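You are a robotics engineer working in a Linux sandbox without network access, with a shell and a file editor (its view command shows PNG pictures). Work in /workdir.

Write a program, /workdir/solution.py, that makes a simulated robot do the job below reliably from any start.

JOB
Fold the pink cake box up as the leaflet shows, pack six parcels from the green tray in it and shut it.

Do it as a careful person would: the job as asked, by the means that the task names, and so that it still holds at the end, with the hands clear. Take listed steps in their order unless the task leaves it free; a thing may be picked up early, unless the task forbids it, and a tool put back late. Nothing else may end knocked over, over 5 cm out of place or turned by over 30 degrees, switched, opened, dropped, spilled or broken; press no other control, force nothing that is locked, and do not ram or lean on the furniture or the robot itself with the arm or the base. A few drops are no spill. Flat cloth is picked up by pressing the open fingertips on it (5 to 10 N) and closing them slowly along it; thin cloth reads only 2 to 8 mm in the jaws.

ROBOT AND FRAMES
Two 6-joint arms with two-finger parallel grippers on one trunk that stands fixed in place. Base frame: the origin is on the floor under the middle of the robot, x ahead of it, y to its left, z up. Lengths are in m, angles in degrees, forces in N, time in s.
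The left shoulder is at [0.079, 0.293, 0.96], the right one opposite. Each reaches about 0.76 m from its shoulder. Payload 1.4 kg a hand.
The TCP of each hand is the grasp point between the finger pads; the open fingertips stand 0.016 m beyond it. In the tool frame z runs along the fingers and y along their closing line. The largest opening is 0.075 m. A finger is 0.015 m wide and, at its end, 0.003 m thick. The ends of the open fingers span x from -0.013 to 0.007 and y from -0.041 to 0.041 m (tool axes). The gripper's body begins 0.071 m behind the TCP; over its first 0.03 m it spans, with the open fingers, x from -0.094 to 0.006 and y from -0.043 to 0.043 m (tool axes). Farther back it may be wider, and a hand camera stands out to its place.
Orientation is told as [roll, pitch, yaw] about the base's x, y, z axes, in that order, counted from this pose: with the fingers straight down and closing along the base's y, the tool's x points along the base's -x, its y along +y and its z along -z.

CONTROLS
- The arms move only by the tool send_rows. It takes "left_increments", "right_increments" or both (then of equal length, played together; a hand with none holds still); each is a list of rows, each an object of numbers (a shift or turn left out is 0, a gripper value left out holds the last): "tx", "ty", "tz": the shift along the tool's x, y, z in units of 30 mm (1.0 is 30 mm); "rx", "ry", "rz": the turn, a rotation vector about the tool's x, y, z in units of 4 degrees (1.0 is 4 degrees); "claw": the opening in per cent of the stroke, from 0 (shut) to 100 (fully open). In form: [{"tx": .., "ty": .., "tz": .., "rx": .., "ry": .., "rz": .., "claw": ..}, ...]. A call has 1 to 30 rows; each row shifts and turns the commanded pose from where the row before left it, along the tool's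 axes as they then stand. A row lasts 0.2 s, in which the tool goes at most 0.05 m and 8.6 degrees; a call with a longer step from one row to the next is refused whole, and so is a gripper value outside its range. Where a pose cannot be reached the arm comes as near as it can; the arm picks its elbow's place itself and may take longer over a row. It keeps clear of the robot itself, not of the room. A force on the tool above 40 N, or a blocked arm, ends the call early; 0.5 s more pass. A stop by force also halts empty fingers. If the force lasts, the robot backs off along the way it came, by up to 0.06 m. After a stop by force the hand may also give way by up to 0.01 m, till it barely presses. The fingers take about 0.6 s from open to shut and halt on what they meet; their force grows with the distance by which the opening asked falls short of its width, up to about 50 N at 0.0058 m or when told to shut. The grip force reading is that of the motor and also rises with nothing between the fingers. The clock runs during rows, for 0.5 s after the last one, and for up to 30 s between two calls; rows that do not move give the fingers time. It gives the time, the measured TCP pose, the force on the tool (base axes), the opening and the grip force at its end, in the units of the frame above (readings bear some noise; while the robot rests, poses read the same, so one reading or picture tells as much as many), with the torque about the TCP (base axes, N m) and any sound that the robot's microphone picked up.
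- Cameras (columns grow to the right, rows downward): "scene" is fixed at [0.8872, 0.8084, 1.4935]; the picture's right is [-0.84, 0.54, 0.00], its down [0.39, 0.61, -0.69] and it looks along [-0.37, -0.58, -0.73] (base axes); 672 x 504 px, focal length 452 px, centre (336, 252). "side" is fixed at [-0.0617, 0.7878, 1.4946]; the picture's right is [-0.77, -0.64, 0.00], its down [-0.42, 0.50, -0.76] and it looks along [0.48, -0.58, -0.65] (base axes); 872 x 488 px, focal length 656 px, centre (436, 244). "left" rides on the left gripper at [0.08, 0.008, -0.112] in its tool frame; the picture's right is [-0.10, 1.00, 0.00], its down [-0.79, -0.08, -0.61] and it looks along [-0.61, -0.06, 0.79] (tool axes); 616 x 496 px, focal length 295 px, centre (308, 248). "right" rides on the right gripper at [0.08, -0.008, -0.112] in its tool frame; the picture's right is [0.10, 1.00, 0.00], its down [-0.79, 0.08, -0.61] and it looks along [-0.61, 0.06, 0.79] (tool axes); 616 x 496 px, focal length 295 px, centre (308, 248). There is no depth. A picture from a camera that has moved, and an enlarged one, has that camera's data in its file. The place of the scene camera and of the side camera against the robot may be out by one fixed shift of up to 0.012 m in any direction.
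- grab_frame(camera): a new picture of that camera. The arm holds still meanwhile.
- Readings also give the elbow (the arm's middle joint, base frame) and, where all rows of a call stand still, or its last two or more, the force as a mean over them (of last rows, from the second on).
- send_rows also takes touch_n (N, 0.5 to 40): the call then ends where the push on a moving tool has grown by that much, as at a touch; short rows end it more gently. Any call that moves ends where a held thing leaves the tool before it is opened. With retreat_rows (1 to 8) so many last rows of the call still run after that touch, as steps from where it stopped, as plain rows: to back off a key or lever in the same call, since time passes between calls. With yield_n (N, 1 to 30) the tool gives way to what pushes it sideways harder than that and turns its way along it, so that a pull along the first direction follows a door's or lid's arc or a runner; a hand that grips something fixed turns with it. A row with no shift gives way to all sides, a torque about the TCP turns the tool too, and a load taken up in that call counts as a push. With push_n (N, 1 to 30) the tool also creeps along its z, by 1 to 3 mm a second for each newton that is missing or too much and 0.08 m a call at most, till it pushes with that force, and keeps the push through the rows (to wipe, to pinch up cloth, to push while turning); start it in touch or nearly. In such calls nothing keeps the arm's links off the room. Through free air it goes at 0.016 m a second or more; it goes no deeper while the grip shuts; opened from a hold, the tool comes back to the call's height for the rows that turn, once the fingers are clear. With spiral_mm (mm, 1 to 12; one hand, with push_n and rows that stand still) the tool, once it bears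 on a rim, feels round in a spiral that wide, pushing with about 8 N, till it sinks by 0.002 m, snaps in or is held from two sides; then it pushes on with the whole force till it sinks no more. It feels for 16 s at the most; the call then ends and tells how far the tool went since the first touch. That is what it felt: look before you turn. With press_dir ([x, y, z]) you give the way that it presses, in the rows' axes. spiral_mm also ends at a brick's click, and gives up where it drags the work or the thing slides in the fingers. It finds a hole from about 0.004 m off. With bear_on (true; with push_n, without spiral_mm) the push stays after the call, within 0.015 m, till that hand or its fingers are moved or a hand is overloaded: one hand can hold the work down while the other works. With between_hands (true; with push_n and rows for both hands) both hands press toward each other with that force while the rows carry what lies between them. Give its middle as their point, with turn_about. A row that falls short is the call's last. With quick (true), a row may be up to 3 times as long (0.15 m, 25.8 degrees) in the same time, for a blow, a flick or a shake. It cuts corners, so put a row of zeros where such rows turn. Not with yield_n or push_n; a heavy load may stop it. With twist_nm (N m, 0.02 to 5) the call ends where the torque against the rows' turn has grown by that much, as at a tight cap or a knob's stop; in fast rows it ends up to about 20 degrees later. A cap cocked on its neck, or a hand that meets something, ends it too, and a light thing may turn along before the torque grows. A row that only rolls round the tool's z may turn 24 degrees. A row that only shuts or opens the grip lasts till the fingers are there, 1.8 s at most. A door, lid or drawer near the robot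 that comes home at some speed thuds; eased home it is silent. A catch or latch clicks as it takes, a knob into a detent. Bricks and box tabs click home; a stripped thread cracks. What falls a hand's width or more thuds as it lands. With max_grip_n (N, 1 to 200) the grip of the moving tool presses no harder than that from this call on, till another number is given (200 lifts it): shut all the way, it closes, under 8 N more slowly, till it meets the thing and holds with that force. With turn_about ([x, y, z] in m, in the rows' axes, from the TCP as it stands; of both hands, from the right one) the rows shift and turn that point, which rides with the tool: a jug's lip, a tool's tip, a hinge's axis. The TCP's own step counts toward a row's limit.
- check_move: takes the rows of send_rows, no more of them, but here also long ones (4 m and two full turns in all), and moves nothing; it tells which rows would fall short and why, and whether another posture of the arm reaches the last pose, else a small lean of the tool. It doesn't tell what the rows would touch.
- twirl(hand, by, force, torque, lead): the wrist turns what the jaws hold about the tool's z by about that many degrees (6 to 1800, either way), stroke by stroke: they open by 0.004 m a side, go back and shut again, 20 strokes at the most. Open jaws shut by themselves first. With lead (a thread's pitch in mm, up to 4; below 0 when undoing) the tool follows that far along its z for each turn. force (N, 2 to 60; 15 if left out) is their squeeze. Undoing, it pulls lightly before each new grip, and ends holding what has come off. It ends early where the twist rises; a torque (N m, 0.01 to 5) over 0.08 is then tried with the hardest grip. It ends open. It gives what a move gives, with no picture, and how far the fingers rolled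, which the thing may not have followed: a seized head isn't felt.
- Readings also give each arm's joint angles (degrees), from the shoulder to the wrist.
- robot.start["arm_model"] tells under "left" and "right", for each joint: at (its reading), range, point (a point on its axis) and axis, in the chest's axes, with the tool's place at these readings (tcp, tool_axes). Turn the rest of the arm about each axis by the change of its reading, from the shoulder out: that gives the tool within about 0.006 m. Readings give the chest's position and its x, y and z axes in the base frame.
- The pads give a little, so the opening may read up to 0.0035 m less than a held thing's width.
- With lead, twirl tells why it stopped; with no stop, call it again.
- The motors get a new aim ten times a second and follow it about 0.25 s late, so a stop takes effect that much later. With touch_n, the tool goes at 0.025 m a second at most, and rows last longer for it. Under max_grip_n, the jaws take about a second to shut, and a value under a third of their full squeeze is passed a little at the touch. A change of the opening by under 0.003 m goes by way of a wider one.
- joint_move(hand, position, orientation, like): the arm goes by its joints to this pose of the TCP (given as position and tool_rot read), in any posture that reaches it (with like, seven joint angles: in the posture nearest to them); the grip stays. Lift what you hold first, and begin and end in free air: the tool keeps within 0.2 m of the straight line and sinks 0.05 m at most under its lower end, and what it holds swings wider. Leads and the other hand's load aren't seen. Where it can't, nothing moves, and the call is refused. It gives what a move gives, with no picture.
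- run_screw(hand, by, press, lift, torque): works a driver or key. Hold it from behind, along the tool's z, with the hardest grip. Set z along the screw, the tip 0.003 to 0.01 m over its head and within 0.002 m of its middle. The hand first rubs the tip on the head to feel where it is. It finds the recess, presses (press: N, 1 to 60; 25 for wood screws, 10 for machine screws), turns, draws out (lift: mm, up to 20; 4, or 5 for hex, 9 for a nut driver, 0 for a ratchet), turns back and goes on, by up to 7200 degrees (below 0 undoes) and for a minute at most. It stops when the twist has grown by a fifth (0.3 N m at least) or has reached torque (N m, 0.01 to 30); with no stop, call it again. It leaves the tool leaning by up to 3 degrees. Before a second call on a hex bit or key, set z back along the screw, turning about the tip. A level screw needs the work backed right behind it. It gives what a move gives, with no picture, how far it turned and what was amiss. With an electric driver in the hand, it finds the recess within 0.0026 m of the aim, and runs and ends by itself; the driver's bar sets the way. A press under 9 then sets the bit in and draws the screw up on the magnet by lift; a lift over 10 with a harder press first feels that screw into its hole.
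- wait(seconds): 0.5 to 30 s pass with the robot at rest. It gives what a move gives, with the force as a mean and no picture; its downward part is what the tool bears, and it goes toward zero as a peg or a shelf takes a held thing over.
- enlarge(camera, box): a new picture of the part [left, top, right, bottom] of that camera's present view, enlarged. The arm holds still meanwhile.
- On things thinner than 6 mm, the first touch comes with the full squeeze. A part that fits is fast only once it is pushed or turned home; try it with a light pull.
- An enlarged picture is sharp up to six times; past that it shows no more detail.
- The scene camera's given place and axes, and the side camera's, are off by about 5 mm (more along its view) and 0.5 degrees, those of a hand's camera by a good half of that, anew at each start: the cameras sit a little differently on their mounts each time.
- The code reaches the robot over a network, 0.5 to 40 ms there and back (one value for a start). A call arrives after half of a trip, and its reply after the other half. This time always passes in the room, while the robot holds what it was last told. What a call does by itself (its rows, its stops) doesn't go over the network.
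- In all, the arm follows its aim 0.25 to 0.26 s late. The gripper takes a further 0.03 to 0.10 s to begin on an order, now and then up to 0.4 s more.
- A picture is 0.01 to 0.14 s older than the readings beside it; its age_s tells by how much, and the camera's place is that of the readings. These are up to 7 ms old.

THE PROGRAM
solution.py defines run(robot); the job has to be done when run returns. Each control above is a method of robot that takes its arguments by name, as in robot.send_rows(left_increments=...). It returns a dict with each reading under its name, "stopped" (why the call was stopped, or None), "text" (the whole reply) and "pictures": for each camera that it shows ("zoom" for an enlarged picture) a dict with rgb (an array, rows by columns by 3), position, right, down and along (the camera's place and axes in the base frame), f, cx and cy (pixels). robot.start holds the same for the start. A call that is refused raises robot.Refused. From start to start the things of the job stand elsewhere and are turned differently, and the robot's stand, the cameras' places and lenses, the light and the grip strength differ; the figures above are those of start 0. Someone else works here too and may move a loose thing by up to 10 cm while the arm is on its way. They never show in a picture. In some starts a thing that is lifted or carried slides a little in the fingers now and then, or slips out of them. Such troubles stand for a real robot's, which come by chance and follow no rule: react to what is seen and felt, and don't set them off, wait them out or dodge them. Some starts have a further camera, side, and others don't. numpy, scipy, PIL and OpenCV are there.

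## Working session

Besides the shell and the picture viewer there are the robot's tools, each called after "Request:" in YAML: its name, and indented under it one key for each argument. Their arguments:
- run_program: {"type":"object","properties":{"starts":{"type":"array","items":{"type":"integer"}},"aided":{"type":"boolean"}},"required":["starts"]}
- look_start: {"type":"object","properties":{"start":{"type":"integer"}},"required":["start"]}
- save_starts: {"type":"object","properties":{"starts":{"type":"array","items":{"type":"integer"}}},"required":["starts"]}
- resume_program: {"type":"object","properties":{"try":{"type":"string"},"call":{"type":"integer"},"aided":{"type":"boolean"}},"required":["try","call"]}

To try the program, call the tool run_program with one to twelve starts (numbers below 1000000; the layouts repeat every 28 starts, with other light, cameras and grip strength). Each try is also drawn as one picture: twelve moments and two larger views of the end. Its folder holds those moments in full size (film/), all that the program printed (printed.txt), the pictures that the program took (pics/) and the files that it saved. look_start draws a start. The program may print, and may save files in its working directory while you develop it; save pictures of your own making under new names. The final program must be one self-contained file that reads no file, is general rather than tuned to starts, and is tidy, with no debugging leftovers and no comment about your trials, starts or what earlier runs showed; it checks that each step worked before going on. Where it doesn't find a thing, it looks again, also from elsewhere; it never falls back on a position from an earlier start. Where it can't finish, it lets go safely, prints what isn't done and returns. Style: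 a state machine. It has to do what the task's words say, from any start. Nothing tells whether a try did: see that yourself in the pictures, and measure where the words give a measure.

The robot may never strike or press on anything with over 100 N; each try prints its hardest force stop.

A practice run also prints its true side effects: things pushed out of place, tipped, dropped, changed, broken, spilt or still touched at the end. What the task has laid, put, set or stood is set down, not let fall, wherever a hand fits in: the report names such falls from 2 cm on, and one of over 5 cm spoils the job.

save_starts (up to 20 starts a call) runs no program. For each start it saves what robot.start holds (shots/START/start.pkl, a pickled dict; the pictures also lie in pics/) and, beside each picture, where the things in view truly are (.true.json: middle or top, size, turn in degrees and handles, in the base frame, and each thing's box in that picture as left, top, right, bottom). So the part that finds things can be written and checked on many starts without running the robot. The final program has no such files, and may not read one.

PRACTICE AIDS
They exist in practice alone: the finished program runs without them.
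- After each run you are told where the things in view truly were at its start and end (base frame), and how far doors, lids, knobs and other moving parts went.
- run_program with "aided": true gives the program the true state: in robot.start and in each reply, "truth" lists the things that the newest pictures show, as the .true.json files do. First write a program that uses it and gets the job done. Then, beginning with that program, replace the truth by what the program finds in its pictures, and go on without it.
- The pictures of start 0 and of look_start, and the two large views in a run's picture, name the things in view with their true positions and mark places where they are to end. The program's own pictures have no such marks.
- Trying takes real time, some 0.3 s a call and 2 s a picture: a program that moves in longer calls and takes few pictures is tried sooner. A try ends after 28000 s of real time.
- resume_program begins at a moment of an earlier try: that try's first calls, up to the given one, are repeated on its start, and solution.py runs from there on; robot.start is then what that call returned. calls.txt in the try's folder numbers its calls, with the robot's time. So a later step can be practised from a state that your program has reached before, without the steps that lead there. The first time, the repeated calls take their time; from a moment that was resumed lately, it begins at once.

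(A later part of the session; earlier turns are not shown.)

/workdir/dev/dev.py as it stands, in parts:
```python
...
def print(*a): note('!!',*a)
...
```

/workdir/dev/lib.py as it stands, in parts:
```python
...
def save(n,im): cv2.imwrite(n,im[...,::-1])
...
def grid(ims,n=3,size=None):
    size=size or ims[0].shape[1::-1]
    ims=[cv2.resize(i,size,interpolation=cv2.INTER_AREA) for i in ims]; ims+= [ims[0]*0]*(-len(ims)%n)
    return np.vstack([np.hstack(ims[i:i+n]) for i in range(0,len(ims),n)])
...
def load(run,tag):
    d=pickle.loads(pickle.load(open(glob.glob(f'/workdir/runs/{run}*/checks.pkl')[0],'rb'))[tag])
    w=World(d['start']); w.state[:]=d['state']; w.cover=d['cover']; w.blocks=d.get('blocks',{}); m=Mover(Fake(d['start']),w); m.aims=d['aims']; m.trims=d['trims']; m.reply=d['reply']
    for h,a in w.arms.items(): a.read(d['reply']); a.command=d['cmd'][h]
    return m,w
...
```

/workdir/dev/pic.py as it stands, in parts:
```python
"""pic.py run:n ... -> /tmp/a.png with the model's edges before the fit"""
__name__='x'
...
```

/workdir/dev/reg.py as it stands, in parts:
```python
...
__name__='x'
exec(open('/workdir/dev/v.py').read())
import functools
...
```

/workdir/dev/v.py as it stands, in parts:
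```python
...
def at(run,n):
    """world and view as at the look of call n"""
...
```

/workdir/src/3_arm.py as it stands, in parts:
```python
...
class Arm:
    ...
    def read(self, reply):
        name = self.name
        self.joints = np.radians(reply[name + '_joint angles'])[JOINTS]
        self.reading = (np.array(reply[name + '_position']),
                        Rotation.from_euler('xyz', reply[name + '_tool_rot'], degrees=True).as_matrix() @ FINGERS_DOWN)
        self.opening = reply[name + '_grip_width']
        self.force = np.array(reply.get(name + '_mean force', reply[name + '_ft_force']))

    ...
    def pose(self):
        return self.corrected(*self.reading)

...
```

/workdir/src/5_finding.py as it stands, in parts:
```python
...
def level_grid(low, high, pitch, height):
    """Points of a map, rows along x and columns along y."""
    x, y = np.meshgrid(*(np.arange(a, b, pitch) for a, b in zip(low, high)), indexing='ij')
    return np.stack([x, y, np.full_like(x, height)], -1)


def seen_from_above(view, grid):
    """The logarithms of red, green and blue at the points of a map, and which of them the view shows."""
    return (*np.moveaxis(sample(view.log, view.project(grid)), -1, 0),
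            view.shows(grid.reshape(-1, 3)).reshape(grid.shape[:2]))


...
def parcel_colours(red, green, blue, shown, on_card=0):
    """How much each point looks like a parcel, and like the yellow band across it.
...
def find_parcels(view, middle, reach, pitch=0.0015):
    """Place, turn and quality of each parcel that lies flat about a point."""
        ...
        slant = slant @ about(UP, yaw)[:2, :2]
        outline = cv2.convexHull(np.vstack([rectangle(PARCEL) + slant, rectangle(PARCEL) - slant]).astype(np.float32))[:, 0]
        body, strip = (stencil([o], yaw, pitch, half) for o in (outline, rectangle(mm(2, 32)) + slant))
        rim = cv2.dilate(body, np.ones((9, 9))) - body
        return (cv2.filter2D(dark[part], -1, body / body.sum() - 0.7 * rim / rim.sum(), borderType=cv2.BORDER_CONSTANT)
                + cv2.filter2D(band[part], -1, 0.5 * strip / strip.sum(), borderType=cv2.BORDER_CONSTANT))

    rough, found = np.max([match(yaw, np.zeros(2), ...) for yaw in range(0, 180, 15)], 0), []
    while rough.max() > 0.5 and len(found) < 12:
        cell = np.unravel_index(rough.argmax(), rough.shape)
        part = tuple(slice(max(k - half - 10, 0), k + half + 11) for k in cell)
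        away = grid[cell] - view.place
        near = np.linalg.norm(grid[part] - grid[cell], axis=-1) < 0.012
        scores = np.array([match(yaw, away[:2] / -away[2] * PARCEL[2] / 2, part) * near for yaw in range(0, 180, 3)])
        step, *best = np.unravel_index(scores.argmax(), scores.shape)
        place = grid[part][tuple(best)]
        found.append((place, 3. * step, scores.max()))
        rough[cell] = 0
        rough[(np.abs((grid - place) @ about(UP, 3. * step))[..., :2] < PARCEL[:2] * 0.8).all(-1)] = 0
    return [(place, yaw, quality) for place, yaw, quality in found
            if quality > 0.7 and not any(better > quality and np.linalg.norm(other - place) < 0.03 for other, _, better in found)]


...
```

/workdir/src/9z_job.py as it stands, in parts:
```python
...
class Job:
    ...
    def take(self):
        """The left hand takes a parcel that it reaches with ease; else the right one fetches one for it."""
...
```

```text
truly, at the start (base frame, m): pink cake box middle [0.479, 0.197, 0.721], turned 22.0 degrees; parcel middle [0.505, -0.123, 0.733], turned -45.0 degrees; pink cake box inside top [0.479, 0.199, 0.723], turned 22.0 degrees; parcel middle [0.391, -0.23, 0.733], turned -44.0 degrees; parcel middle [0.455, -0.299, 0.733], turned -51.0 degrees; parcel middle [0.448, -0.177, 0.733], turned -49.0 degrees; parcel middle [0.569, -0.192, 0.733], turned -50.0 degrees; parcel middle [0.512, -0.245, 0.733], turned -42.0 degrees; pink cake box left side middle [0.369, 0.154, 0.721], turned to 0.0 degrees (shut 90.0, open 0.0); pink cake box left front ear middle [0.41, 0.049, 0.721], turned to -0.0 degrees (shut 90.0, open 0.0); pink cake box left back ear middle [0.328, 0.257, 0.721], turned to 0.0 degrees (shut 90.0, open 0.0); pink cake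 box front wall middle [0.52, 0.094, 0.721], turned to -0.0 degrees (shut 90.0, open 0.0); pink cake box wall top middle [0.531, 0.068, 0.721], turned to -0.0 degrees (shut 90.0, open 0.0); pink cake box inner wall middle [0.541, 0.042, 0.721], turned to -0.0 degrees (shut 90.0, open 0.0); pink cake box back wall middle [0.439, 0.301, 0.721], turned to -0.0 degrees (shut 90.0, open 0.0); pink cake box left lid wing middle [0.297, 0.362, 0.721], turned to 0.0 degrees (shut 90.0, open 0.0)
truly, at the end (base frame, m): pink cake box middle [0.412, 0.231, 0.721], turned -10.0 degrees; parcel middle [0.47, 0.263, 0.732], turned 81.0 degrees; pink cake box inside top [0.412, 0.232, 0.723], turned -10.0 degrees; parcel middle [0.368, 0.281, 0.732], turned 80.0 degrees; parcel middle [0.419, 0.272, 0.732], turned 81.0 degrees; parcel middle [0.459, 0.193, 0.732], turned -99.0 degrees; parcel middle [0.356, 0.213, 0.732], turned -100.0 degrees; parcel middle [0.408, 0.205, 0.732], turned -100.0 degrees; pink cake box left back ear middle [0.359, 0.324, 0.746], turned to 89.6 degrees (shut 90.0, open 0.0); pink cake box back wall middle [0.426, 0.317, 0.746], turned to 87.6 degrees (shut 90.0, open 0.0); pink cake box left lid wing middle [0.326, 0.25, 0.749], turned to 95.7 degrees (shut 90.0, open 0.0); pink cake box left side middle [0.318, 0.246, 0.746], turned to 89.6 degrees (shut 90.0, open 0.0); pink cake box lid middle [0.413, 0.238, 0.768], turned to 94.4 degrees (shut 90.0, open 0.0); pink cake box right back ear middle [0.492, 0.302, 0.746], turned to 89.6 degrees (shut 90.0, open 0.0); pink cake box left front ear middle [0.333, 0.159, 0.746], turned to 89.6 degrees (shut 90.0, open 0.0); pink cake box wall top middle [0.398, 0.148, 0.771], turned to 85.3 degrees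 (shut 90.0, open 0.0)
truly, parts that move: pink cake box left side turns from 90 (shut) to 0 (open) degrees: 0 at the start, 0 to 142.9 on the way, 89.6 at the end; pink cake box left front ear turns from 90 (shut) to 0 (open) degrees: -0 at the start, -14.2 to 156.2 on the way, 89.6 at the end; pink cake box left back ear turns from 90 (shut) to 0 (open) degrees: 0 at the start, -14.5 to 155.2 on the way, 89.6 at the end; pink cake box front wall turns from 90 (shut) to 0 (open) degrees: -0 at the start, -2.2 to 90.6 on the way, 89.4 at the end; pink cake box wall top turns from 90 (shut) to 0 (open) degrees: -0 at the start, -0.3 to 98.3 on the way, 85.3 at the end; pink cake box inner wall turns from 90 (shut) to 0 (open) degrees: -0 at the start, -0.2 to 110.6 on the way, 93.8 at the end; pink cake box back wall turns from 90 (shut) to 0 (open) degrees: -0 at the start, -0.6 to 90.5 on the way, 87.6 at the end; pink cake box left lid wing turns from 90 (shut) to 0 (open) degrees: 0 at the start, 0 to 161.8 on the way, 95.7 at the end
775 END done t=1376 {'take': 1}

start 153: the program ran to its end; ended at 1356 s after 783 calls; force stops 0; side effects: none; picture: runs/077_start153/film.png
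truly, at the start (base frame, m): pink cake box middle [0.495, 0.188, 0.721], turned 33.0 degrees; parcel middle [0.588, -0.098, 0.733], turned 17.0 degrees; pink cake box inside top [0.494, 0.189, 0.723], turned 33.0 degrees; parcel middle [0.615, -0.171, 0.733], turned 25.0 degrees; parcel middle [0.5, -0.131, 0.733], turned 22.0 degrees; parcel middle [0.554, -0.277, 0.733], turned 23.0 degrees; parcel middle [0.527, -0.204, 0.733], turned 18.0 degrees; parcel middle [0.642, -0.245, 0.733], turned 16.0 degrees; pink cake box left side middle [0.395, 0.123, 0.721], turned to 0.0 degrees (shut 90.0, open 0.0); pink cake box left front ear middle [0.456, 0.029, 0.721], turned to -0.0 degrees (shut 90.0, open 0.0); pink cake box left back ear middle [0.335, 0.216, 0.721], turned to 0.0 degrees (shut 90.0, open 0.0); pink cake box front wall middle [0.555, 0.094, 0.721], turned to -0.0 degrees (shut 90.0, open 0.0); pink cake box back wall middle [0.435, 0.281, 0.721], turned to -0.0 degrees (shut 90.0, open 0.0); pink cake box wall top middle [0.57, 0.071, 0.721], turned to -0.0 degrees (shut 90.0, open 0.0); pink cake box left lid wing middle [0.284, 0.314, 0.721], turned to 0.0 degrees (shut 90.0, open 0.0); pink cake box inner wall middle [0.585, 0.048, 0.721], turned to -0.0 degrees (shut 90.0, open 0.0)
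truly, at the end (base frame, m): pink cake box middle [0.421, 0.218, 0.721], turned -12.0 degrees; parcel middle [0.481, 0.248, 0.732], turned 78.0 degrees; pink cake box inside top [0.421, 0.22, 0.723], turned -12.0 degrees; parcel middle [0.379, 0.269, 0.732], turned 78.0 degrees; parcel middle [0.429, 0.256, 0.732], turned 77.0 degrees; parcel middle [0.467, 0.18, 0.732], turned -102.0 degrees; parcel middle [0.365, 0.203, 0.732], turned -103.0 degrees; parcel middle [0.417, 0.192, 0.732], turned -103.0 degrees; pink cake box left back ear middle [0.373, 0.314, 0.746], turned to 89.4 degrees (shut 90.0, open 0.0); pink cake box left lid wing middle [0.335, 0.241, 0.748], turned to 94.9 degrees (shut 90.0, open 0.0); pink cake box left side middle [0.328, 0.238, 0.746], turned to 89.6 degrees (shut 90.0, open 0.0); pink cake box back wall middle [0.439, 0.304, 0.746], turned to 87.6 degrees (shut 90.0, open 0.0); pink cake box lid middle [0.422, 0.225, 0.767], turned to 94.5 degrees (shut 90.0, open 0.0); pink cake box left front ear middle [0.339, 0.151, 0.746], turned to 89.6 degrees (shut 90.0, open 0.0); pink cake box wall top middle [0.403, 0.137, 0.771], turned to 82.1 degrees (shut 90.0, open 0.0); pink cake box lid flap middle [0.405, 0.145, 0.744], turned to 85.3 degrees (shut 90.0, open 0.0)
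truly, parts that move: pink cake box left side turns from 90 (shut) to 0 (open) degrees: 0 at the start, 0 to 148.7 on the way, 89.6 at the end; pink cake box left front ear turns from 90 (shut) to 0 (open) degrees: -0 at the start, -29.3 to 156.2 on the way, 89.6 at the end; pink cake box left back ear turns from 90 (shut) to 0 (open) degrees: 0 at the start, -29.8 to 155.7 on the way, 89.4 at the end; pink cake box front wall turns from 90 (shut) to 0 (open) degrees: -0 at the start, -1.2 to 90.5 on the way, 89.5 at the end; pink cake box back wall turns from 90 (shut) to 0 (open) degrees: -0 at the start, -0.3 to 90.5 on the way, 87.6 at the end; pink cake box wall top turns from 90 (shut) to 0 (open) degrees: -0 at the start, -0.3 to 98.4 on the way, 82.1 at the end; pink cake box left lid wing turns from 90 (shut) to 0 (open) degrees: 0 at the start, 0 to 160.8 on the way, 94.9 at the end; pink cake box inner wall turns from 90 (shut) to 0 (open) degrees: -0 at the start, -0 to 109.6 on the way, 97 at the end
783 END done t=1356 {}

start 155: the program ran to its end; ended at 1449 s after 851 calls; force stops 0; side effects: none; picture: runs/077_start155/film.png
truly, at the start (base frame, m): pink cake box middle [0.492, 0.197, 0.721], turned 3.0 degrees; parcel middle [0.506, -0.201, 0.733], turned 122.0 degrees; pink cake box inside top [0.492, 0.199, 0.723], turned 3.0 degrees; parcel middle [0.324, -0.194, 0.733], turned 116.0 degrees; parcel middle [0.393, -0.156, 0.733], turned 124.0 degrees; parcel middle [0.461, -0.119, 0.733], turned 115.0 degrees; parcel middle [0.438, -0.239, 0.733], turned 117.0 degrees; parcel middle [0.369, -0.276, 0.733], turned 121.0 degrees; pink cake box left front ear middle [0.379, 0.079, 0.721], turned to -0.0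 degrees (shut 90.0, open 0.0); green tray middle [0.415, -0.198, 0.726], turned 119.0 degrees; pink cake box left side middle [0.373, 0.191, 0.721], turned to 0.0 degrees (shut 90.0, open 0.0); pink cake box front wall middle [0.498, 0.086, 0.721], turned to -0.0 degrees (shut 90.0, open 0.0); pink cake box wall top middle [0.5, 0.058, 0.721], turned to -0.0 degrees (shut 90.0, open 0.0); pink cake box inner wall middle [0.501, 0.031, 0.721], turned to -0.0 degrees (shut 90.0, open 0.0); pink cake box left back ear middle [0.368, 0.302, 0.721], turned to 0.0 degrees (shut 90.0, open 0.0); pink cake box back wall middle [0.486, 0.308, 0.721], turned to -0.0 degrees (shut 90.0, open 0.0)
truly, at the end (base frame, m): pink cake box middle [0.393, 0.234, 0.721], turned -13.0 degrees; parcel middle [0.454, 0.268, 0.732], turned 79.0 degrees; pink cake box inside top [0.394, 0.236, 0.723], turned -13.0 degrees; parcel middle [0.351, 0.285, 0.732], turned -103.0 degrees; parcel middle [0.401, 0.274, 0.732], turned 77.0 degrees; parcel middle [0.439, 0.196, 0.732], turned 77.0 degrees; parcel middle [0.337, 0.217, 0.732], turned 77.0 degrees; parcel middle [0.388, 0.206, 0.732], turned 77.0 degrees; pink cake box left back ear middle [0.347, 0.331, 0.746], turned to 89.4 degrees (shut 90.0, open 0.0); pink cake box left lid wing middle [0.308, 0.259, 0.749], turned to 95.2 degrees (shut 90.0, open 0.0); pink cake box back wall middle [0.413, 0.32, 0.746], turned to 87.5 degrees (shut 90.0, open 0.0); pink cake box left side middle [0.301, 0.256, 0.746], turned to 90.0 degrees (shut 90.0, open 0.0); pink cake box lid middle [0.395, 0.241, 0.768], turned to 94.2 degrees (shut 90.0, open 0.0); pink cake box right back ear middle [0.477, 0.3, 0.746], turned to 89.6 degrees (shut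 90.0, open 0.0); pink cake box left front ear middle [0.311, 0.168, 0.746], turned to 89.6 degrees (shut 90.0, open 0.0); pink cake box wall top middle [0.374, 0.153, 0.771], turned to 80.6 degrees (shut 90.0, open 0.0)
truly, parts that move: pink cake box left front ear turns from 90 (shut) to 0 (open) degrees: -0 at the start, -25.3 to 155.9 on the way, 89.6 at the end; pink cake box left side turns from 90 (shut) to 0 (open) degrees: 0 at the start, 0 to 147 on the way, 90 at the end; pink cake box front wall turns from 90 (shut) to 0 (open) degrees: -0 at the start, -1.4 to 90.5 on the way, 89.5 at the end; pink cake box wall top turns from 90 (shut) to 0 (open) degrees: -0 at the start, -0.3 to 97.8 on the way, 80.6 at the end; pink cake box inner wall turns from 90 (shut) to 0 (open) degrees: -0 at the start, -0 to 105.1 on the way, 98.4 at the end; pink cake box left back ear turns from 90 (shut) to 0 (open) degrees: 0 at the start, -25.6 to 155.5 on the way, 89.4 at the end; pink cake box back wall turns from 90 (shut) to 0 (open) degrees: -0 at the start, -0.4 to 90.5 on the way, 87.5 at the end; pink cake box lid turns from 90 (shut) to 0 (open) degrees: 0 at the start, 0 to 94.2 on the way, 94.2 at the end
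851 END done t=1449 {'far_side': 1, 'lid_flaps': 2}

start 157: the program ran to its end; ended at 1328 s after 776 calls; force stops 1, the hardest at 40 N; side effects: none; picture: runs/077_start157/film.png
truly, at the start (base frame, m): pink cake box middle [0.433, 0.171, 0.721], turned 10.0 degrees; parcel middle [0.439, -0.122, 0.733], turned 53.0 degrees; pink cake box inside top [0.432, 0.173, 0.723], turned 10.0 degrees; parcel middle [0.568, -0.21, 0.733], turned 52.0 degrees; parcel middle [0.503, -0.166, 0.733], turned 61.0 degrees; parcel middle [0.451, -0.244, 0.733], turned 54.0 degrees; parcel middle [0.515, -0.287, 0.733], turned 59.0 degrees; parcel middle [0.386, -0.2, 0.733], turned 58.0 degrees; pink cake box left side middle [0.315, 0.149, 0.721], turned to 0.0 degrees (shut 90.0, open 0.0); pink cake box left front ear middle [0.336, 0.039, 0.721], turned to -0.0 degrees (shut 90.0, open 0.0); pink cake box front wall middle [0.453, 0.062, 0.721], turned to -0.0 degrees (shut 90.0, open 0.0); pink cake box left back ear middle [0.295, 0.258, 0.721], turned to 0.0 degrees (shut 90.0, open 0.0); pink cake box wall top middle [0.458, 0.034, 0.721], turned to -0.0 degrees (shut 90.0, open 0.0); pink cake box inner wall middle [0.463, 0.007, 0.721], turned to -0.0 degrees (shut 90.0, open 0.0); pink cake box back wall middle [0.412, 0.281, 0.721], turned to -0.0 degrees (shut 90.0, open 0.0); green tray middle [0.477, -0.205, 0.726], turned 56.0 degrees
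truly, at the end (base frame, m): pink cake box middle [0.405, 0.233, 0.721], turned -11.0 degrees; parcel middle [0.462, 0.261, 0.732], turned 78.0 degrees; pink cake box inside top [0.406, 0.234, 0.723], turned -11.0 degrees; parcel middle [0.363, 0.284, 0.732], turned 79.0 degrees; parcel middle [0.412, 0.272, 0.732], turned 79.0 degrees; parcel middle [0.449, 0.194, 0.732], turned -101.0 degrees; parcel middle [0.349, 0.215, 0.732], turned -101.0 degrees; parcel middle [0.402, 0.204, 0.732], turned -102.0 degrees; pink cake box left back ear middle [0.355, 0.327, 0.746], turned to 89.4 degrees (shut 90.0, open 0.0); pink cake box left lid wing middle [0.318, 0.254, 0.749], turned to 92.3 degrees (shut 90.0, open 0.0); pink cake box back wall middle [0.422, 0.319, 0.746], turned to 87.6 degrees (shut 90.0, open 0.0); pink cake box left side middle [0.312, 0.25, 0.746], turned to 89.6 degrees (shut 90.0, open 0.0); pink cake box lid middle [0.407, 0.24, 0.768], turned to 94.4 degrees (shut 90.0, open 0.0); pink cake box right back ear middle [0.487, 0.302, 0.746], turned to 89.4 degrees (shut 90.0, open 0.0); pink cake box left front ear middle [0.325, 0.163, 0.746], turned to 89.6 degrees (shut 90.0, open 0.0); pink cake box wall top middle [0.389, 0.151, 0.771], turned to 90.0 degrees (shut 90.0, open 0.0)
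truly, parts that move: pink cake box left side turns from 90 (shut) to 0 (open) degrees: 0 at the start, 0 to 144.6 on the way, 89.6 at the end; pink cake box left front ear turns from 90 (shut) to 0 (open) degrees: -0 at the start, -18.9 to 156 on the way, 89.6 at the end; pink cake box front wall turns from 90 (shut) to 0 (open) degrees: -0 at the start, -1.3 to 90.6 on the way, 89.4 at the end; pink cake box left back ear turns from 90 (shut) to 0 (open) degrees: 0 at the start, -19.2 to 155.4 on the way, 89.4 at the end; pink cake box wall top turns from 90 (shut) to 0 (open) degrees: -0 at the start, -0.3 to 98.6 on the way, 90 at the end; pink cake box inner wall turns from 90 (shut) to 0 (open) degrees: -0 at the start, -0.4 to 109.6 on the way, 89.2 at the end; pink cake box back wall turns from 90 (shut) to 0 (open) degrees: -0 at the start, -0.1 to 90.5 on the way, 87.6 at the end; pink cake box right side turns from 90 (shut) to 0 (open) degrees: 0 at the start, 0 to 148.6 on the way, 89.2 at the end
776 END done t=1328 {}

start 161: the program ran to its end; ended at 1396 s after 832 calls; force stops 1, the hardest at 40 N; side effects: none; picture: runs/077_start161/film.png
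truly, at the start (base frame, m): pink cake box middle [0.451, 0.208, 0.721], turned -28.0 degrees; parcel middle [0.474, -0.108, 0.733], turned 85.0 degrees; pink cake box inside top [0.452, 0.21, 0.723], turned -28.0 degrees; parcel middle [0.551, -0.121, 0.733], turned 76.0 degrees; parcel middle [0.459, -0.2, 0.733], turned 78.0 degrees; parcel middle [0.397, -0.095, 0.733], turned 77.0 degrees; parcel middle [0.536, -0.213, 0.733], turned 83.0 degrees; parcel middle [0.382, -0.187, 0.733], turned 82.0 degrees; pink cake box left front ear middle [0.293, 0.166, 0.721], turned to -0.0 degrees (shut 90.0, open 0.0); pink cake box inner wall middle [0.372, 0.062, 0.721], turned to -0.0 degrees (shut 90.0, open 0.0); pink cake box wall top middle [0.385, 0.086, 0.721], turned to -0.0 degrees (shut 90.0, open 0.0); pink cake box front wall middle [0.399, 0.11, 0.721], turned to -0.0 degrees (shut 90.0, open 0.0); green tray middle [0.467, -0.154, 0.726], turned 80.0 degrees; pink cake box left side middle [0.346, 0.265, 0.721], turned to 0.0 degrees (shut 90.0, open 0.0); pink cake box right front ear middle [0.503, 0.053, 0.721], turned to -0.0 degrees (shut 90.0, open 0.0); pink cake box right side middle [0.556, 0.152, 0.721], turned to 0.0 degrees (shut 90.0, open 0.0)
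truly, at the end (base frame, m): pink cake box middle [0.401, 0.224, 0.721], turned -12.0 degrees; parcel middle [0.461, 0.252, 0.732], turned 78.0 degrees; pink cake box inside top [0.401, 0.226, 0.723], turned -12.0 degrees; parcel middle [0.359, 0.278, 0.732], turned 79.0 degrees; parcel middle [0.411, 0.264, 0.732], turned 78.0 degrees; parcel middle [0.343, 0.207, 0.732], turned -103.0 degrees; parcel middle [0.396, 0.197, 0.732], turned -101.0 degrees; pink cake box left back ear middle [0.353, 0.32, 0.746], turned to 89.5 degrees (shut 90.0, open 0.0); pink cake box back wall middle [0.42, 0.31, 0.746], turned to 87.6 degrees (shut 90.0, open 0.0); pink cake box left lid wing middle [0.315, 0.248, 0.748], turned to 92.1 degrees (shut 90.0, open 0.0); pink cake box left side middle [0.308, 0.245, 0.746], turned to 89.6 degrees (shut 90.0, open 0.0); pink cake box lid middle [0.402, 0.231, 0.768], turned to 94.5 degrees (shut 90.0, open 0.0); pink cake box right back ear middle [0.484, 0.291, 0.746], turned to 89.7 degrees (shut 90.0, open 0.0); pink cake box left front ear middle [0.319, 0.157, 0.746], turned to 89.6 degrees (shut 90.0, open 0.0); pink cake box wall top middle [0.383, 0.143, 0.771], turned to 87.4 degrees (shut 90.0, open 0.0); pink cake box lid flap middle [0.385, 0.151, 0.744], turned to 85.3 degrees (shut 90.0, open 0.0)
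truly, parts that move: pink cake box left front ear turns from 90 (shut) to 0 (open) degrees: -0 at the start, -16.7 to 156 on the way, 89.6 at the end; pink cake box inner wall turns from 90 (shut) to 0 (open) degrees: -0 at the start, -0.1 to 109.2 on the way, 91.8 at the end; pink cake box wall top turns from 90 (shut) to 0 (open) degrees: -0 at the start, -0.2 to 98.6 on the way, 87.4 at the end; pink cake box front wall turns from 90 (shut) to 0 (open) degrees: -0 at the start, -2.3 to 90.7 on the way, 89.4 at the end; pink cake box left side turns from 90 (shut) to 0 (open) degrees: 0 at the start, 0 to 143.7 on the way, 89.6 at the end; pink cake box right front ear turns from 90 (shut) to 0 (open) degrees: -0 at the start, -27.8 to 156.1 on the way, 89.6 at the end; pink cake box right side turns from 90 (shut) to 0 (open) degrees: 0 at the start, 0 to 148.3 on the way, 89.1 at the end; pink cake box left back ear turns from 90 (shut) to 0 (open) degrees: 0 at the start, -17 to 155 on the way, 89.5 at the end
832 END done t=1396 {'front': 2}

start 163: the program ran to its end; ended at 1771 s after 896 calls; force stops 0; side effects: none; picture: runs/077_start163/film.png
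truly, at the start (base frame, m): pink cake box middle [0.549, 0.25, 0.721], turned 37.0 degrees; parcel middle [0.625, -0.144, 0.733], turned -82.0 degrees; pink cake box inside top [0.548, 0.251, 0.723], turned 37.0 degrees; parcel middle [0.697, -0.045, 0.733], turned -85.0 degrees; parcel middle [0.619, -0.05, 0.733], turned -89.0 degrees; parcel middle [0.541, -0.055, 0.733], turned -84.0 degrees; parcel middle [0.547, -0.149, 0.733], turned -91.0 degrees; parcel middle [0.703, -0.139, 0.733], turned -90.0 degrees; pink cake box left side middle [0.454, 0.178, 0.721], turned to 0.0 degrees (shut 90.0, open 0.0); pink cake box left back ear middle [0.387, 0.267, 0.721], turned to 0.0 degrees (shut 90.0, open 0.0); pink cake box left front ear middle [0.522, 0.089, 0.721], turned to -0.0 degrees (shut 90.0, open 0.0); pink cake box left lid wing middle [0.329, 0.36, 0.721], turned to 0.0 degrees (shut 90.0, open 0.0); pink cake box back wall middle [0.482, 0.339, 0.721], turned to -0.0 degrees (shut 90.0, open 0.0); pink cake box front wall middle [0.616, 0.161, 0.721], turned to -0.0 degrees (shut 90.0, open 0.0); pink cake box wall top middle [0.633, 0.139, 0.721], turned to -0.0 degrees (shut 90.0, open 0.0); pink cake box inner wall middle [0.649, 0.117, 0.721], turned to -0.0 degrees (shut 90.0, open 0.0)
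truly, at the end (base frame, m): pink cake box middle [0.443, 0.255, 0.721], turned -17.0 degrees; parcel middle [0.506, 0.279, 0.732], turned -108.0 degrees; pink cake box inside top [0.444, 0.256, 0.723], turned -17.0 degrees; parcel middle [0.407, 0.309, 0.732], turned -107.0 degrees; parcel middle [0.548, -0.148, 0.733], turned -91.0 degrees; parcel middle [0.703, -0.139, 0.733], turned -90.0 degrees; parcel middle [0.625, -0.144, 0.733], turned -82.0 degrees; parcel middle [0.698, -0.045, 0.733], turned -85.0 degrees; pink cake box left lid wing middle [0.41, 0.449, 0.823], turned to 91.6 degrees (shut 90.0, open 0.0); pink cake box left back ear middle [0.404, 0.355, 0.747], turned to 89.1 degrees (shut 90.0, open 0.0); pink cake box left side middle [0.353, 0.283, 0.746], turned to 88.7 degrees (shut 90.0, open 0.0); pink cake box lid flap middle [0.515, 0.485, 0.879], turned to 65.7 degrees (shut 90.0, open 0.0); pink cake box lid middle [0.499, 0.432, 0.807], turned to -0.0 degrees (shut 90.0, open 0.0); pink cake box back wall middle [0.475, 0.355, 0.738], turned to 40.8 degrees (shut 90.0, open 0.0); pink cake box left front ear middle [0.356, 0.195, 0.747], turned to 89.6 degrees (shut 90.0, open 0.0); pink cake box right lid wing middle [0.581, 0.396, 0.823], turned to 92.9 degrees (shut 90.0, open 0.0)
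truly, parts that move: pink cake box left side turns from 90 (shut) to 0 (open) degrees: 0 at the start, 0 to 146.9 on the way, 88.7 at the end; pink cake box left back ear turns from 90 (shut) to 0 (open) degrees: 0 at the start, -24.9 to 155.9 on the way, 89.1 at the end; pink cake box left front ear turns from 90 (shut) to 0 (open) degrees: -0 at the start, -24.6 to 155.8 on the way, 89.6 at the end; pink cake box left lid wing turns from 90 (shut) to 0 (open) degrees: 0 at the start, 0 to 155.4 on the way, 91.6 at the end; pink cake box back wall turns from 90 (shut) to 0 (open) degrees: -0 at the start, -0.1 to 40.8 on the way, 40.8 at the end; pink cake box front wall turns from 90 (shut) to 0 (open) degrees: -0 at the start, -0.6 to 90.6 on the way, 89.5 at the end; pink cake box wall top turns from 90 (shut) to 0 (open) degrees: -0 at the start, -0.4 to 98.3 on the way, 80.7 at the end; pink cake box inner wall turns from 90 (shut) to 0 (open) degrees: -0 at the start, -0 to 109.4 on the way, 98.4 at the end
896 END done t=1771 {'take': 9}
```

```bash
cd /workdir
for d in runs/077_start*; do echo "== ${d##*start}"; grep "!!\|OUT OF\|STOP" $d/log.txt | grep -v "left the tool" | cut -c1-150; done; grep "STATE" runs/077_start163/log.txt | sed -n '/count/,$p' | cut -c1-40 | head -20
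```

```text
== 140
353 !! Trying to lock the inner wall: the tabs are not in their slots
471 !! Trying to fold the lid's flaps: the box has moved
== 146
318 OUT OF REACH travel<begin<press_rim<latch
604 !! Trying to pack the parcels: a parcel is not where it was
== 147
111 STOP nip<raise_side<far_side stopped in row 10 (left hand): the force on the tool passed its limit 
== 149
== 150
187 !! Trying to fold the side walls: the far wall is lower than it seemed
204 STOP nip<raise_side<far_side stopped in row 5 (left hand): the force on the tool passed its limit a
369 OUT OF REACH travel<begin<press_rim<latch
== 151
== 152
105 STOP nip<raise_side<far_side stopped in row 1 (left hand): the force on the tool passed its limit a
571 !! Trying to pack the parcels: a parcel is not where it was
== 153
== 155
160 !! Trying to fold the side walls: the far wall is lower than it seemed
331 OUT OF REACH travel<begin<press_rim<latch
392 !! Trying to fold the lid's flaps: the box has moved
416 !! Trying to fold the lid's flaps: the box has moved
== 157
135 STOP nip<raise_side<far_side stopped in row 8 (left hand): the force on the tool passed its limit a
313 OUT OF REACH travel<begin<press_rim<latch
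== 161
135 STOP nip<raise_side<far_side stopped in row 6 (left hand): the force on the tool passed its limit a
295 !! Trying to fold the front wall: the front does not stay up
314 !! Trying to fold the front wall: the inner flap is out of reach
== 163
565 !! Trying to pack the parcels: a parcel is not where it was
606 !! Trying to pack the parcels: a parcel is not where it was
647 !! Trying to pack the parcels: a parcel is not where it was
688 !! Trying to pack the parcels: a parcel is not where it was
729 !! Trying to pack the parcels: a parcel is not where it was
770 !! Trying to pack the parcels: a parcel is not where it was
811 !! Trying to pack the parcels: a parcel is not where it was
852 !! Trying to pack the parcels: a parcel is not where it was
893 !! Trying to pack the parcels: a parcel is not where it was
893 !! Not done: pack the parcels, shut the lid
488 STATE count t=846 [442 259 -16] nea=
496 STATE take t=867 [442 259 -16] nea=8
504 STATE put t=880 [442 259 -16] nea=89
511 STATE take t=888 [443 262 -16] nea=8
520 STATE put t=906 [443 262 -16] nea=89
527 STATE take t=915 [442 258 -16] far=8
536 STATE put t=933 [442 258 -16] nea=89
544 STATE take t=943 [442 262 -16] nea=8
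553 STATE put t=961 [442 262 -16] nea=89
561 STATE take t=971 [442 258 -17] nea=8
565 STATE recover t=981 [442 258 -17] ne
571 STATE count t=993 [442 258 -16] nea=
602 STATE take t=1067 [442 258 -16] nea=
606 STATE recover t=1080 [442 258 -16] n
612 STATE count t=1092 [442 258 -16] nea
643 STATE take t=1166 [442 258 -16] nea=
647 STATE recover t=1178 [442 258 -16] n
653 STATE count t=1190 [442 258 -16] nea
684 STATE take t=1263 [442 258 -16] nea=
688 STATE recover t=1275 [442 258 -16] n
```

View /workdir/runs/077_start140/film.png

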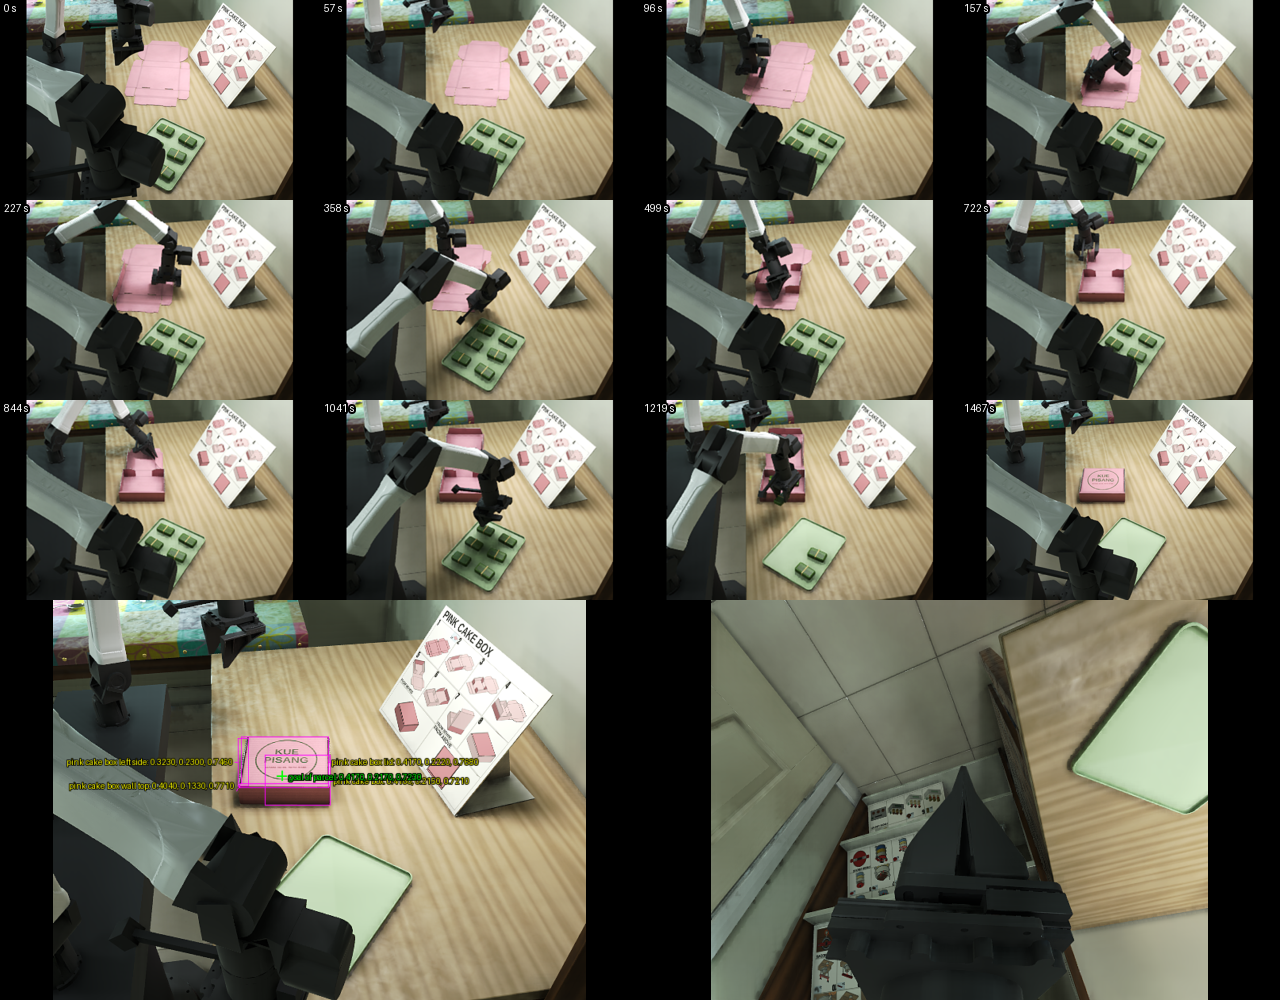

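```bash
cd /workdir && cat > /tmp/c1.py <<'EOF'
__name__='x'
exec(open('/workdir/dev/v.py').read())
import functools
opened=functools.lru_cache(2)(opened)
exec(open('/workdir/src/5_finding.py').read().replace("if quality > 0.7 and","if quality > 0.3 and").replace("rough.max() > 0.5","rough.max() > 0.3"))
ims=[]
for a in sys.argv[1:]:
    r,n=a.split(':'); r=r.replace('_','_start'); n=int(n); d,st,log,L=opened(r); C=pickle.load(open(d+'/checks.pkl','rb')); c=pickle.loads(C[max(k for k in C if k<n)])
    w,v,e=at(r,n); arm=w.arms[e['args']['camera']]; W=c['job']['waiting']; p=min(W,key=lambda p:np.linalg.norm(p.place-arm.pose[0]))
    print(a,arm.name,'tcp',arm.pose[0].round(3),arm.pose[1][:,2],'expected',p.place.round(3),p.yaw,[(x.round(3),y,round(float(q),2)) for x,y,q in find_parcels(v,p.place,.045)],[t['centre'] for t in e['reply'].get('truth',[]) if t['name']=='parcel' and np.linalg.norm(t['centre']-p.place)<.12]); ims.append(v.rgb)
    g = level_grid(p.place[:2] - .095, p.place[:2] + .095, .0015, p.place[2])
    dark, band = parcel_colours(*seen_from_above(v, g)); ims.append(np.repeat((dark*255).astype('u1')[...,None],3,2))
save('/tmp/a.png',grid(ims,4,(460,370)))
EOF
timeout 200 python3 /tmp/c1.py 077_163:565 077_163:606 077_146:604 077_152:571 | sed 's/np.float64//g; s/array//g'
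```

```text
Traceback (most recent call last):
  File "/tmp/c1.py", line 9, in <module>
    w,v,e=at(r,n); arm=w.arms[e['args']['camera']]; W=c['job']['waiting']; p=min(W,key=lambda p:np.linalg.norm(p.place-arm.pose[0]))
                                                                             ~~~^^^^^^^^^^^^^^^^^^^^^^^^^^^^^^^^^^^^^^^^^^^^^^^^^^^^
  File "/tmp/c1.py", line 9, in <lambda>
    w,v,e=at(r,n); arm=w.arms[e['args']['camera']]; W=c['job']['waiting']; p=min(W,key=lambda p:np.linalg.norm(p.place-arm.pose[0]))
                                                                                                               ^^^^^^^
AttributeError: 'tuple' object has no attribute 'place'
```

View /tmp/a.png

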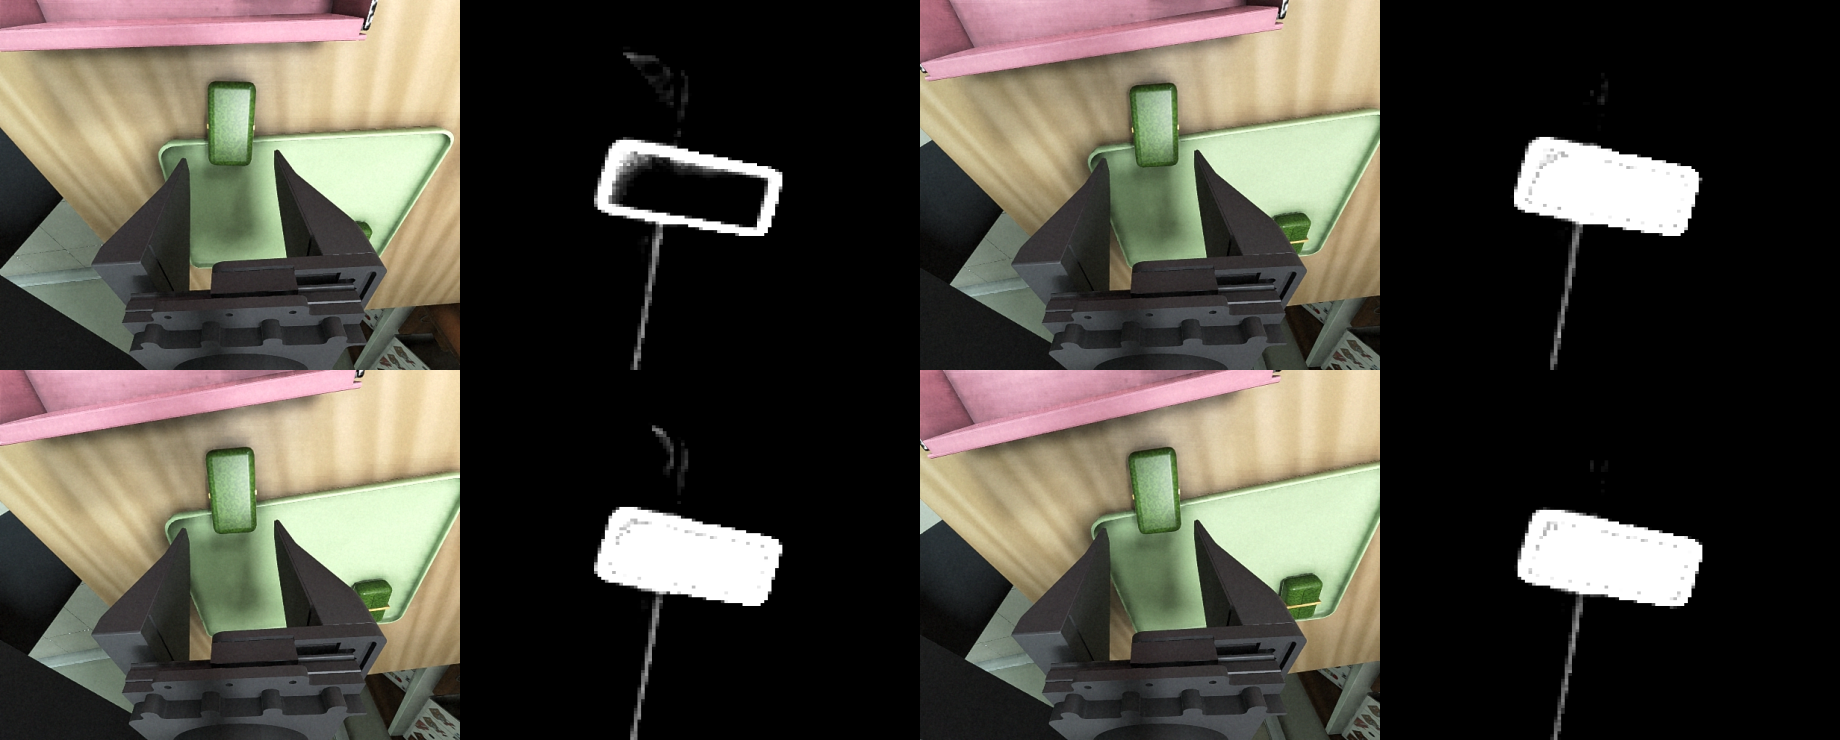

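```bash
cd /workdir && sed -i "s/W=c\['job'\]\['waiting'\]/W=[Parcel(*x) for x in c['job']['waiting']]/" /tmp/c1.py && timeout 200 python3 /tmp/c1.py 077_163:565 077_163:606 077_146:604 077_152:571 | sed 's/np.float64//g; s/array//g'
```

```text
077_163:565 right tcp [ 0.66 -0.05  0.8 ] [ 0.69  0.2  -0.69] expected [ 0.7  -0.04  0.73] 96.0 [(([ 0.72, -0.03,  0.73]), (99.0), 1.14), (([ 0.71, -0.11,  0.73]), (168.0), 0.36)] [[0.703, -0.139, 0.733], [0.698, -0.045, 0.733]]
077_163:606 right tcp [ 0.67 -0.04  0.8 ] [ 0.7   0.16 -0.69] expected [ 0.7  -0.03  0.73] 93.0 [(([ 0.72, -0.03,  0.73]), (99.0), 1.14), (([ 0.72, -0.11,  0.73]), (165.0), 0.4)] [[0.703, -0.139, 0.733], [0.698, -0.045, 0.733]]
077_146:604 left tcp [0.38 0.08 0.8 ] [-0.  0. -1.] expected [0.38 0.08 0.73] 50.52996064376839 [(([0.29, 0.12, 0.73]), (9.0), 0.39)] [[0.284, 0.095, 0.729]]
077_152:571 left tcp [0.38 0.08 0.8 ] [-0.    0.01 -1.  ] expected [0.38 0.08 0.73] 50.1286811556733 [(([0.33, 0.06, 0.73]), (45.0), 0.98)] [[0.338, 0.058, 0.729]]
```

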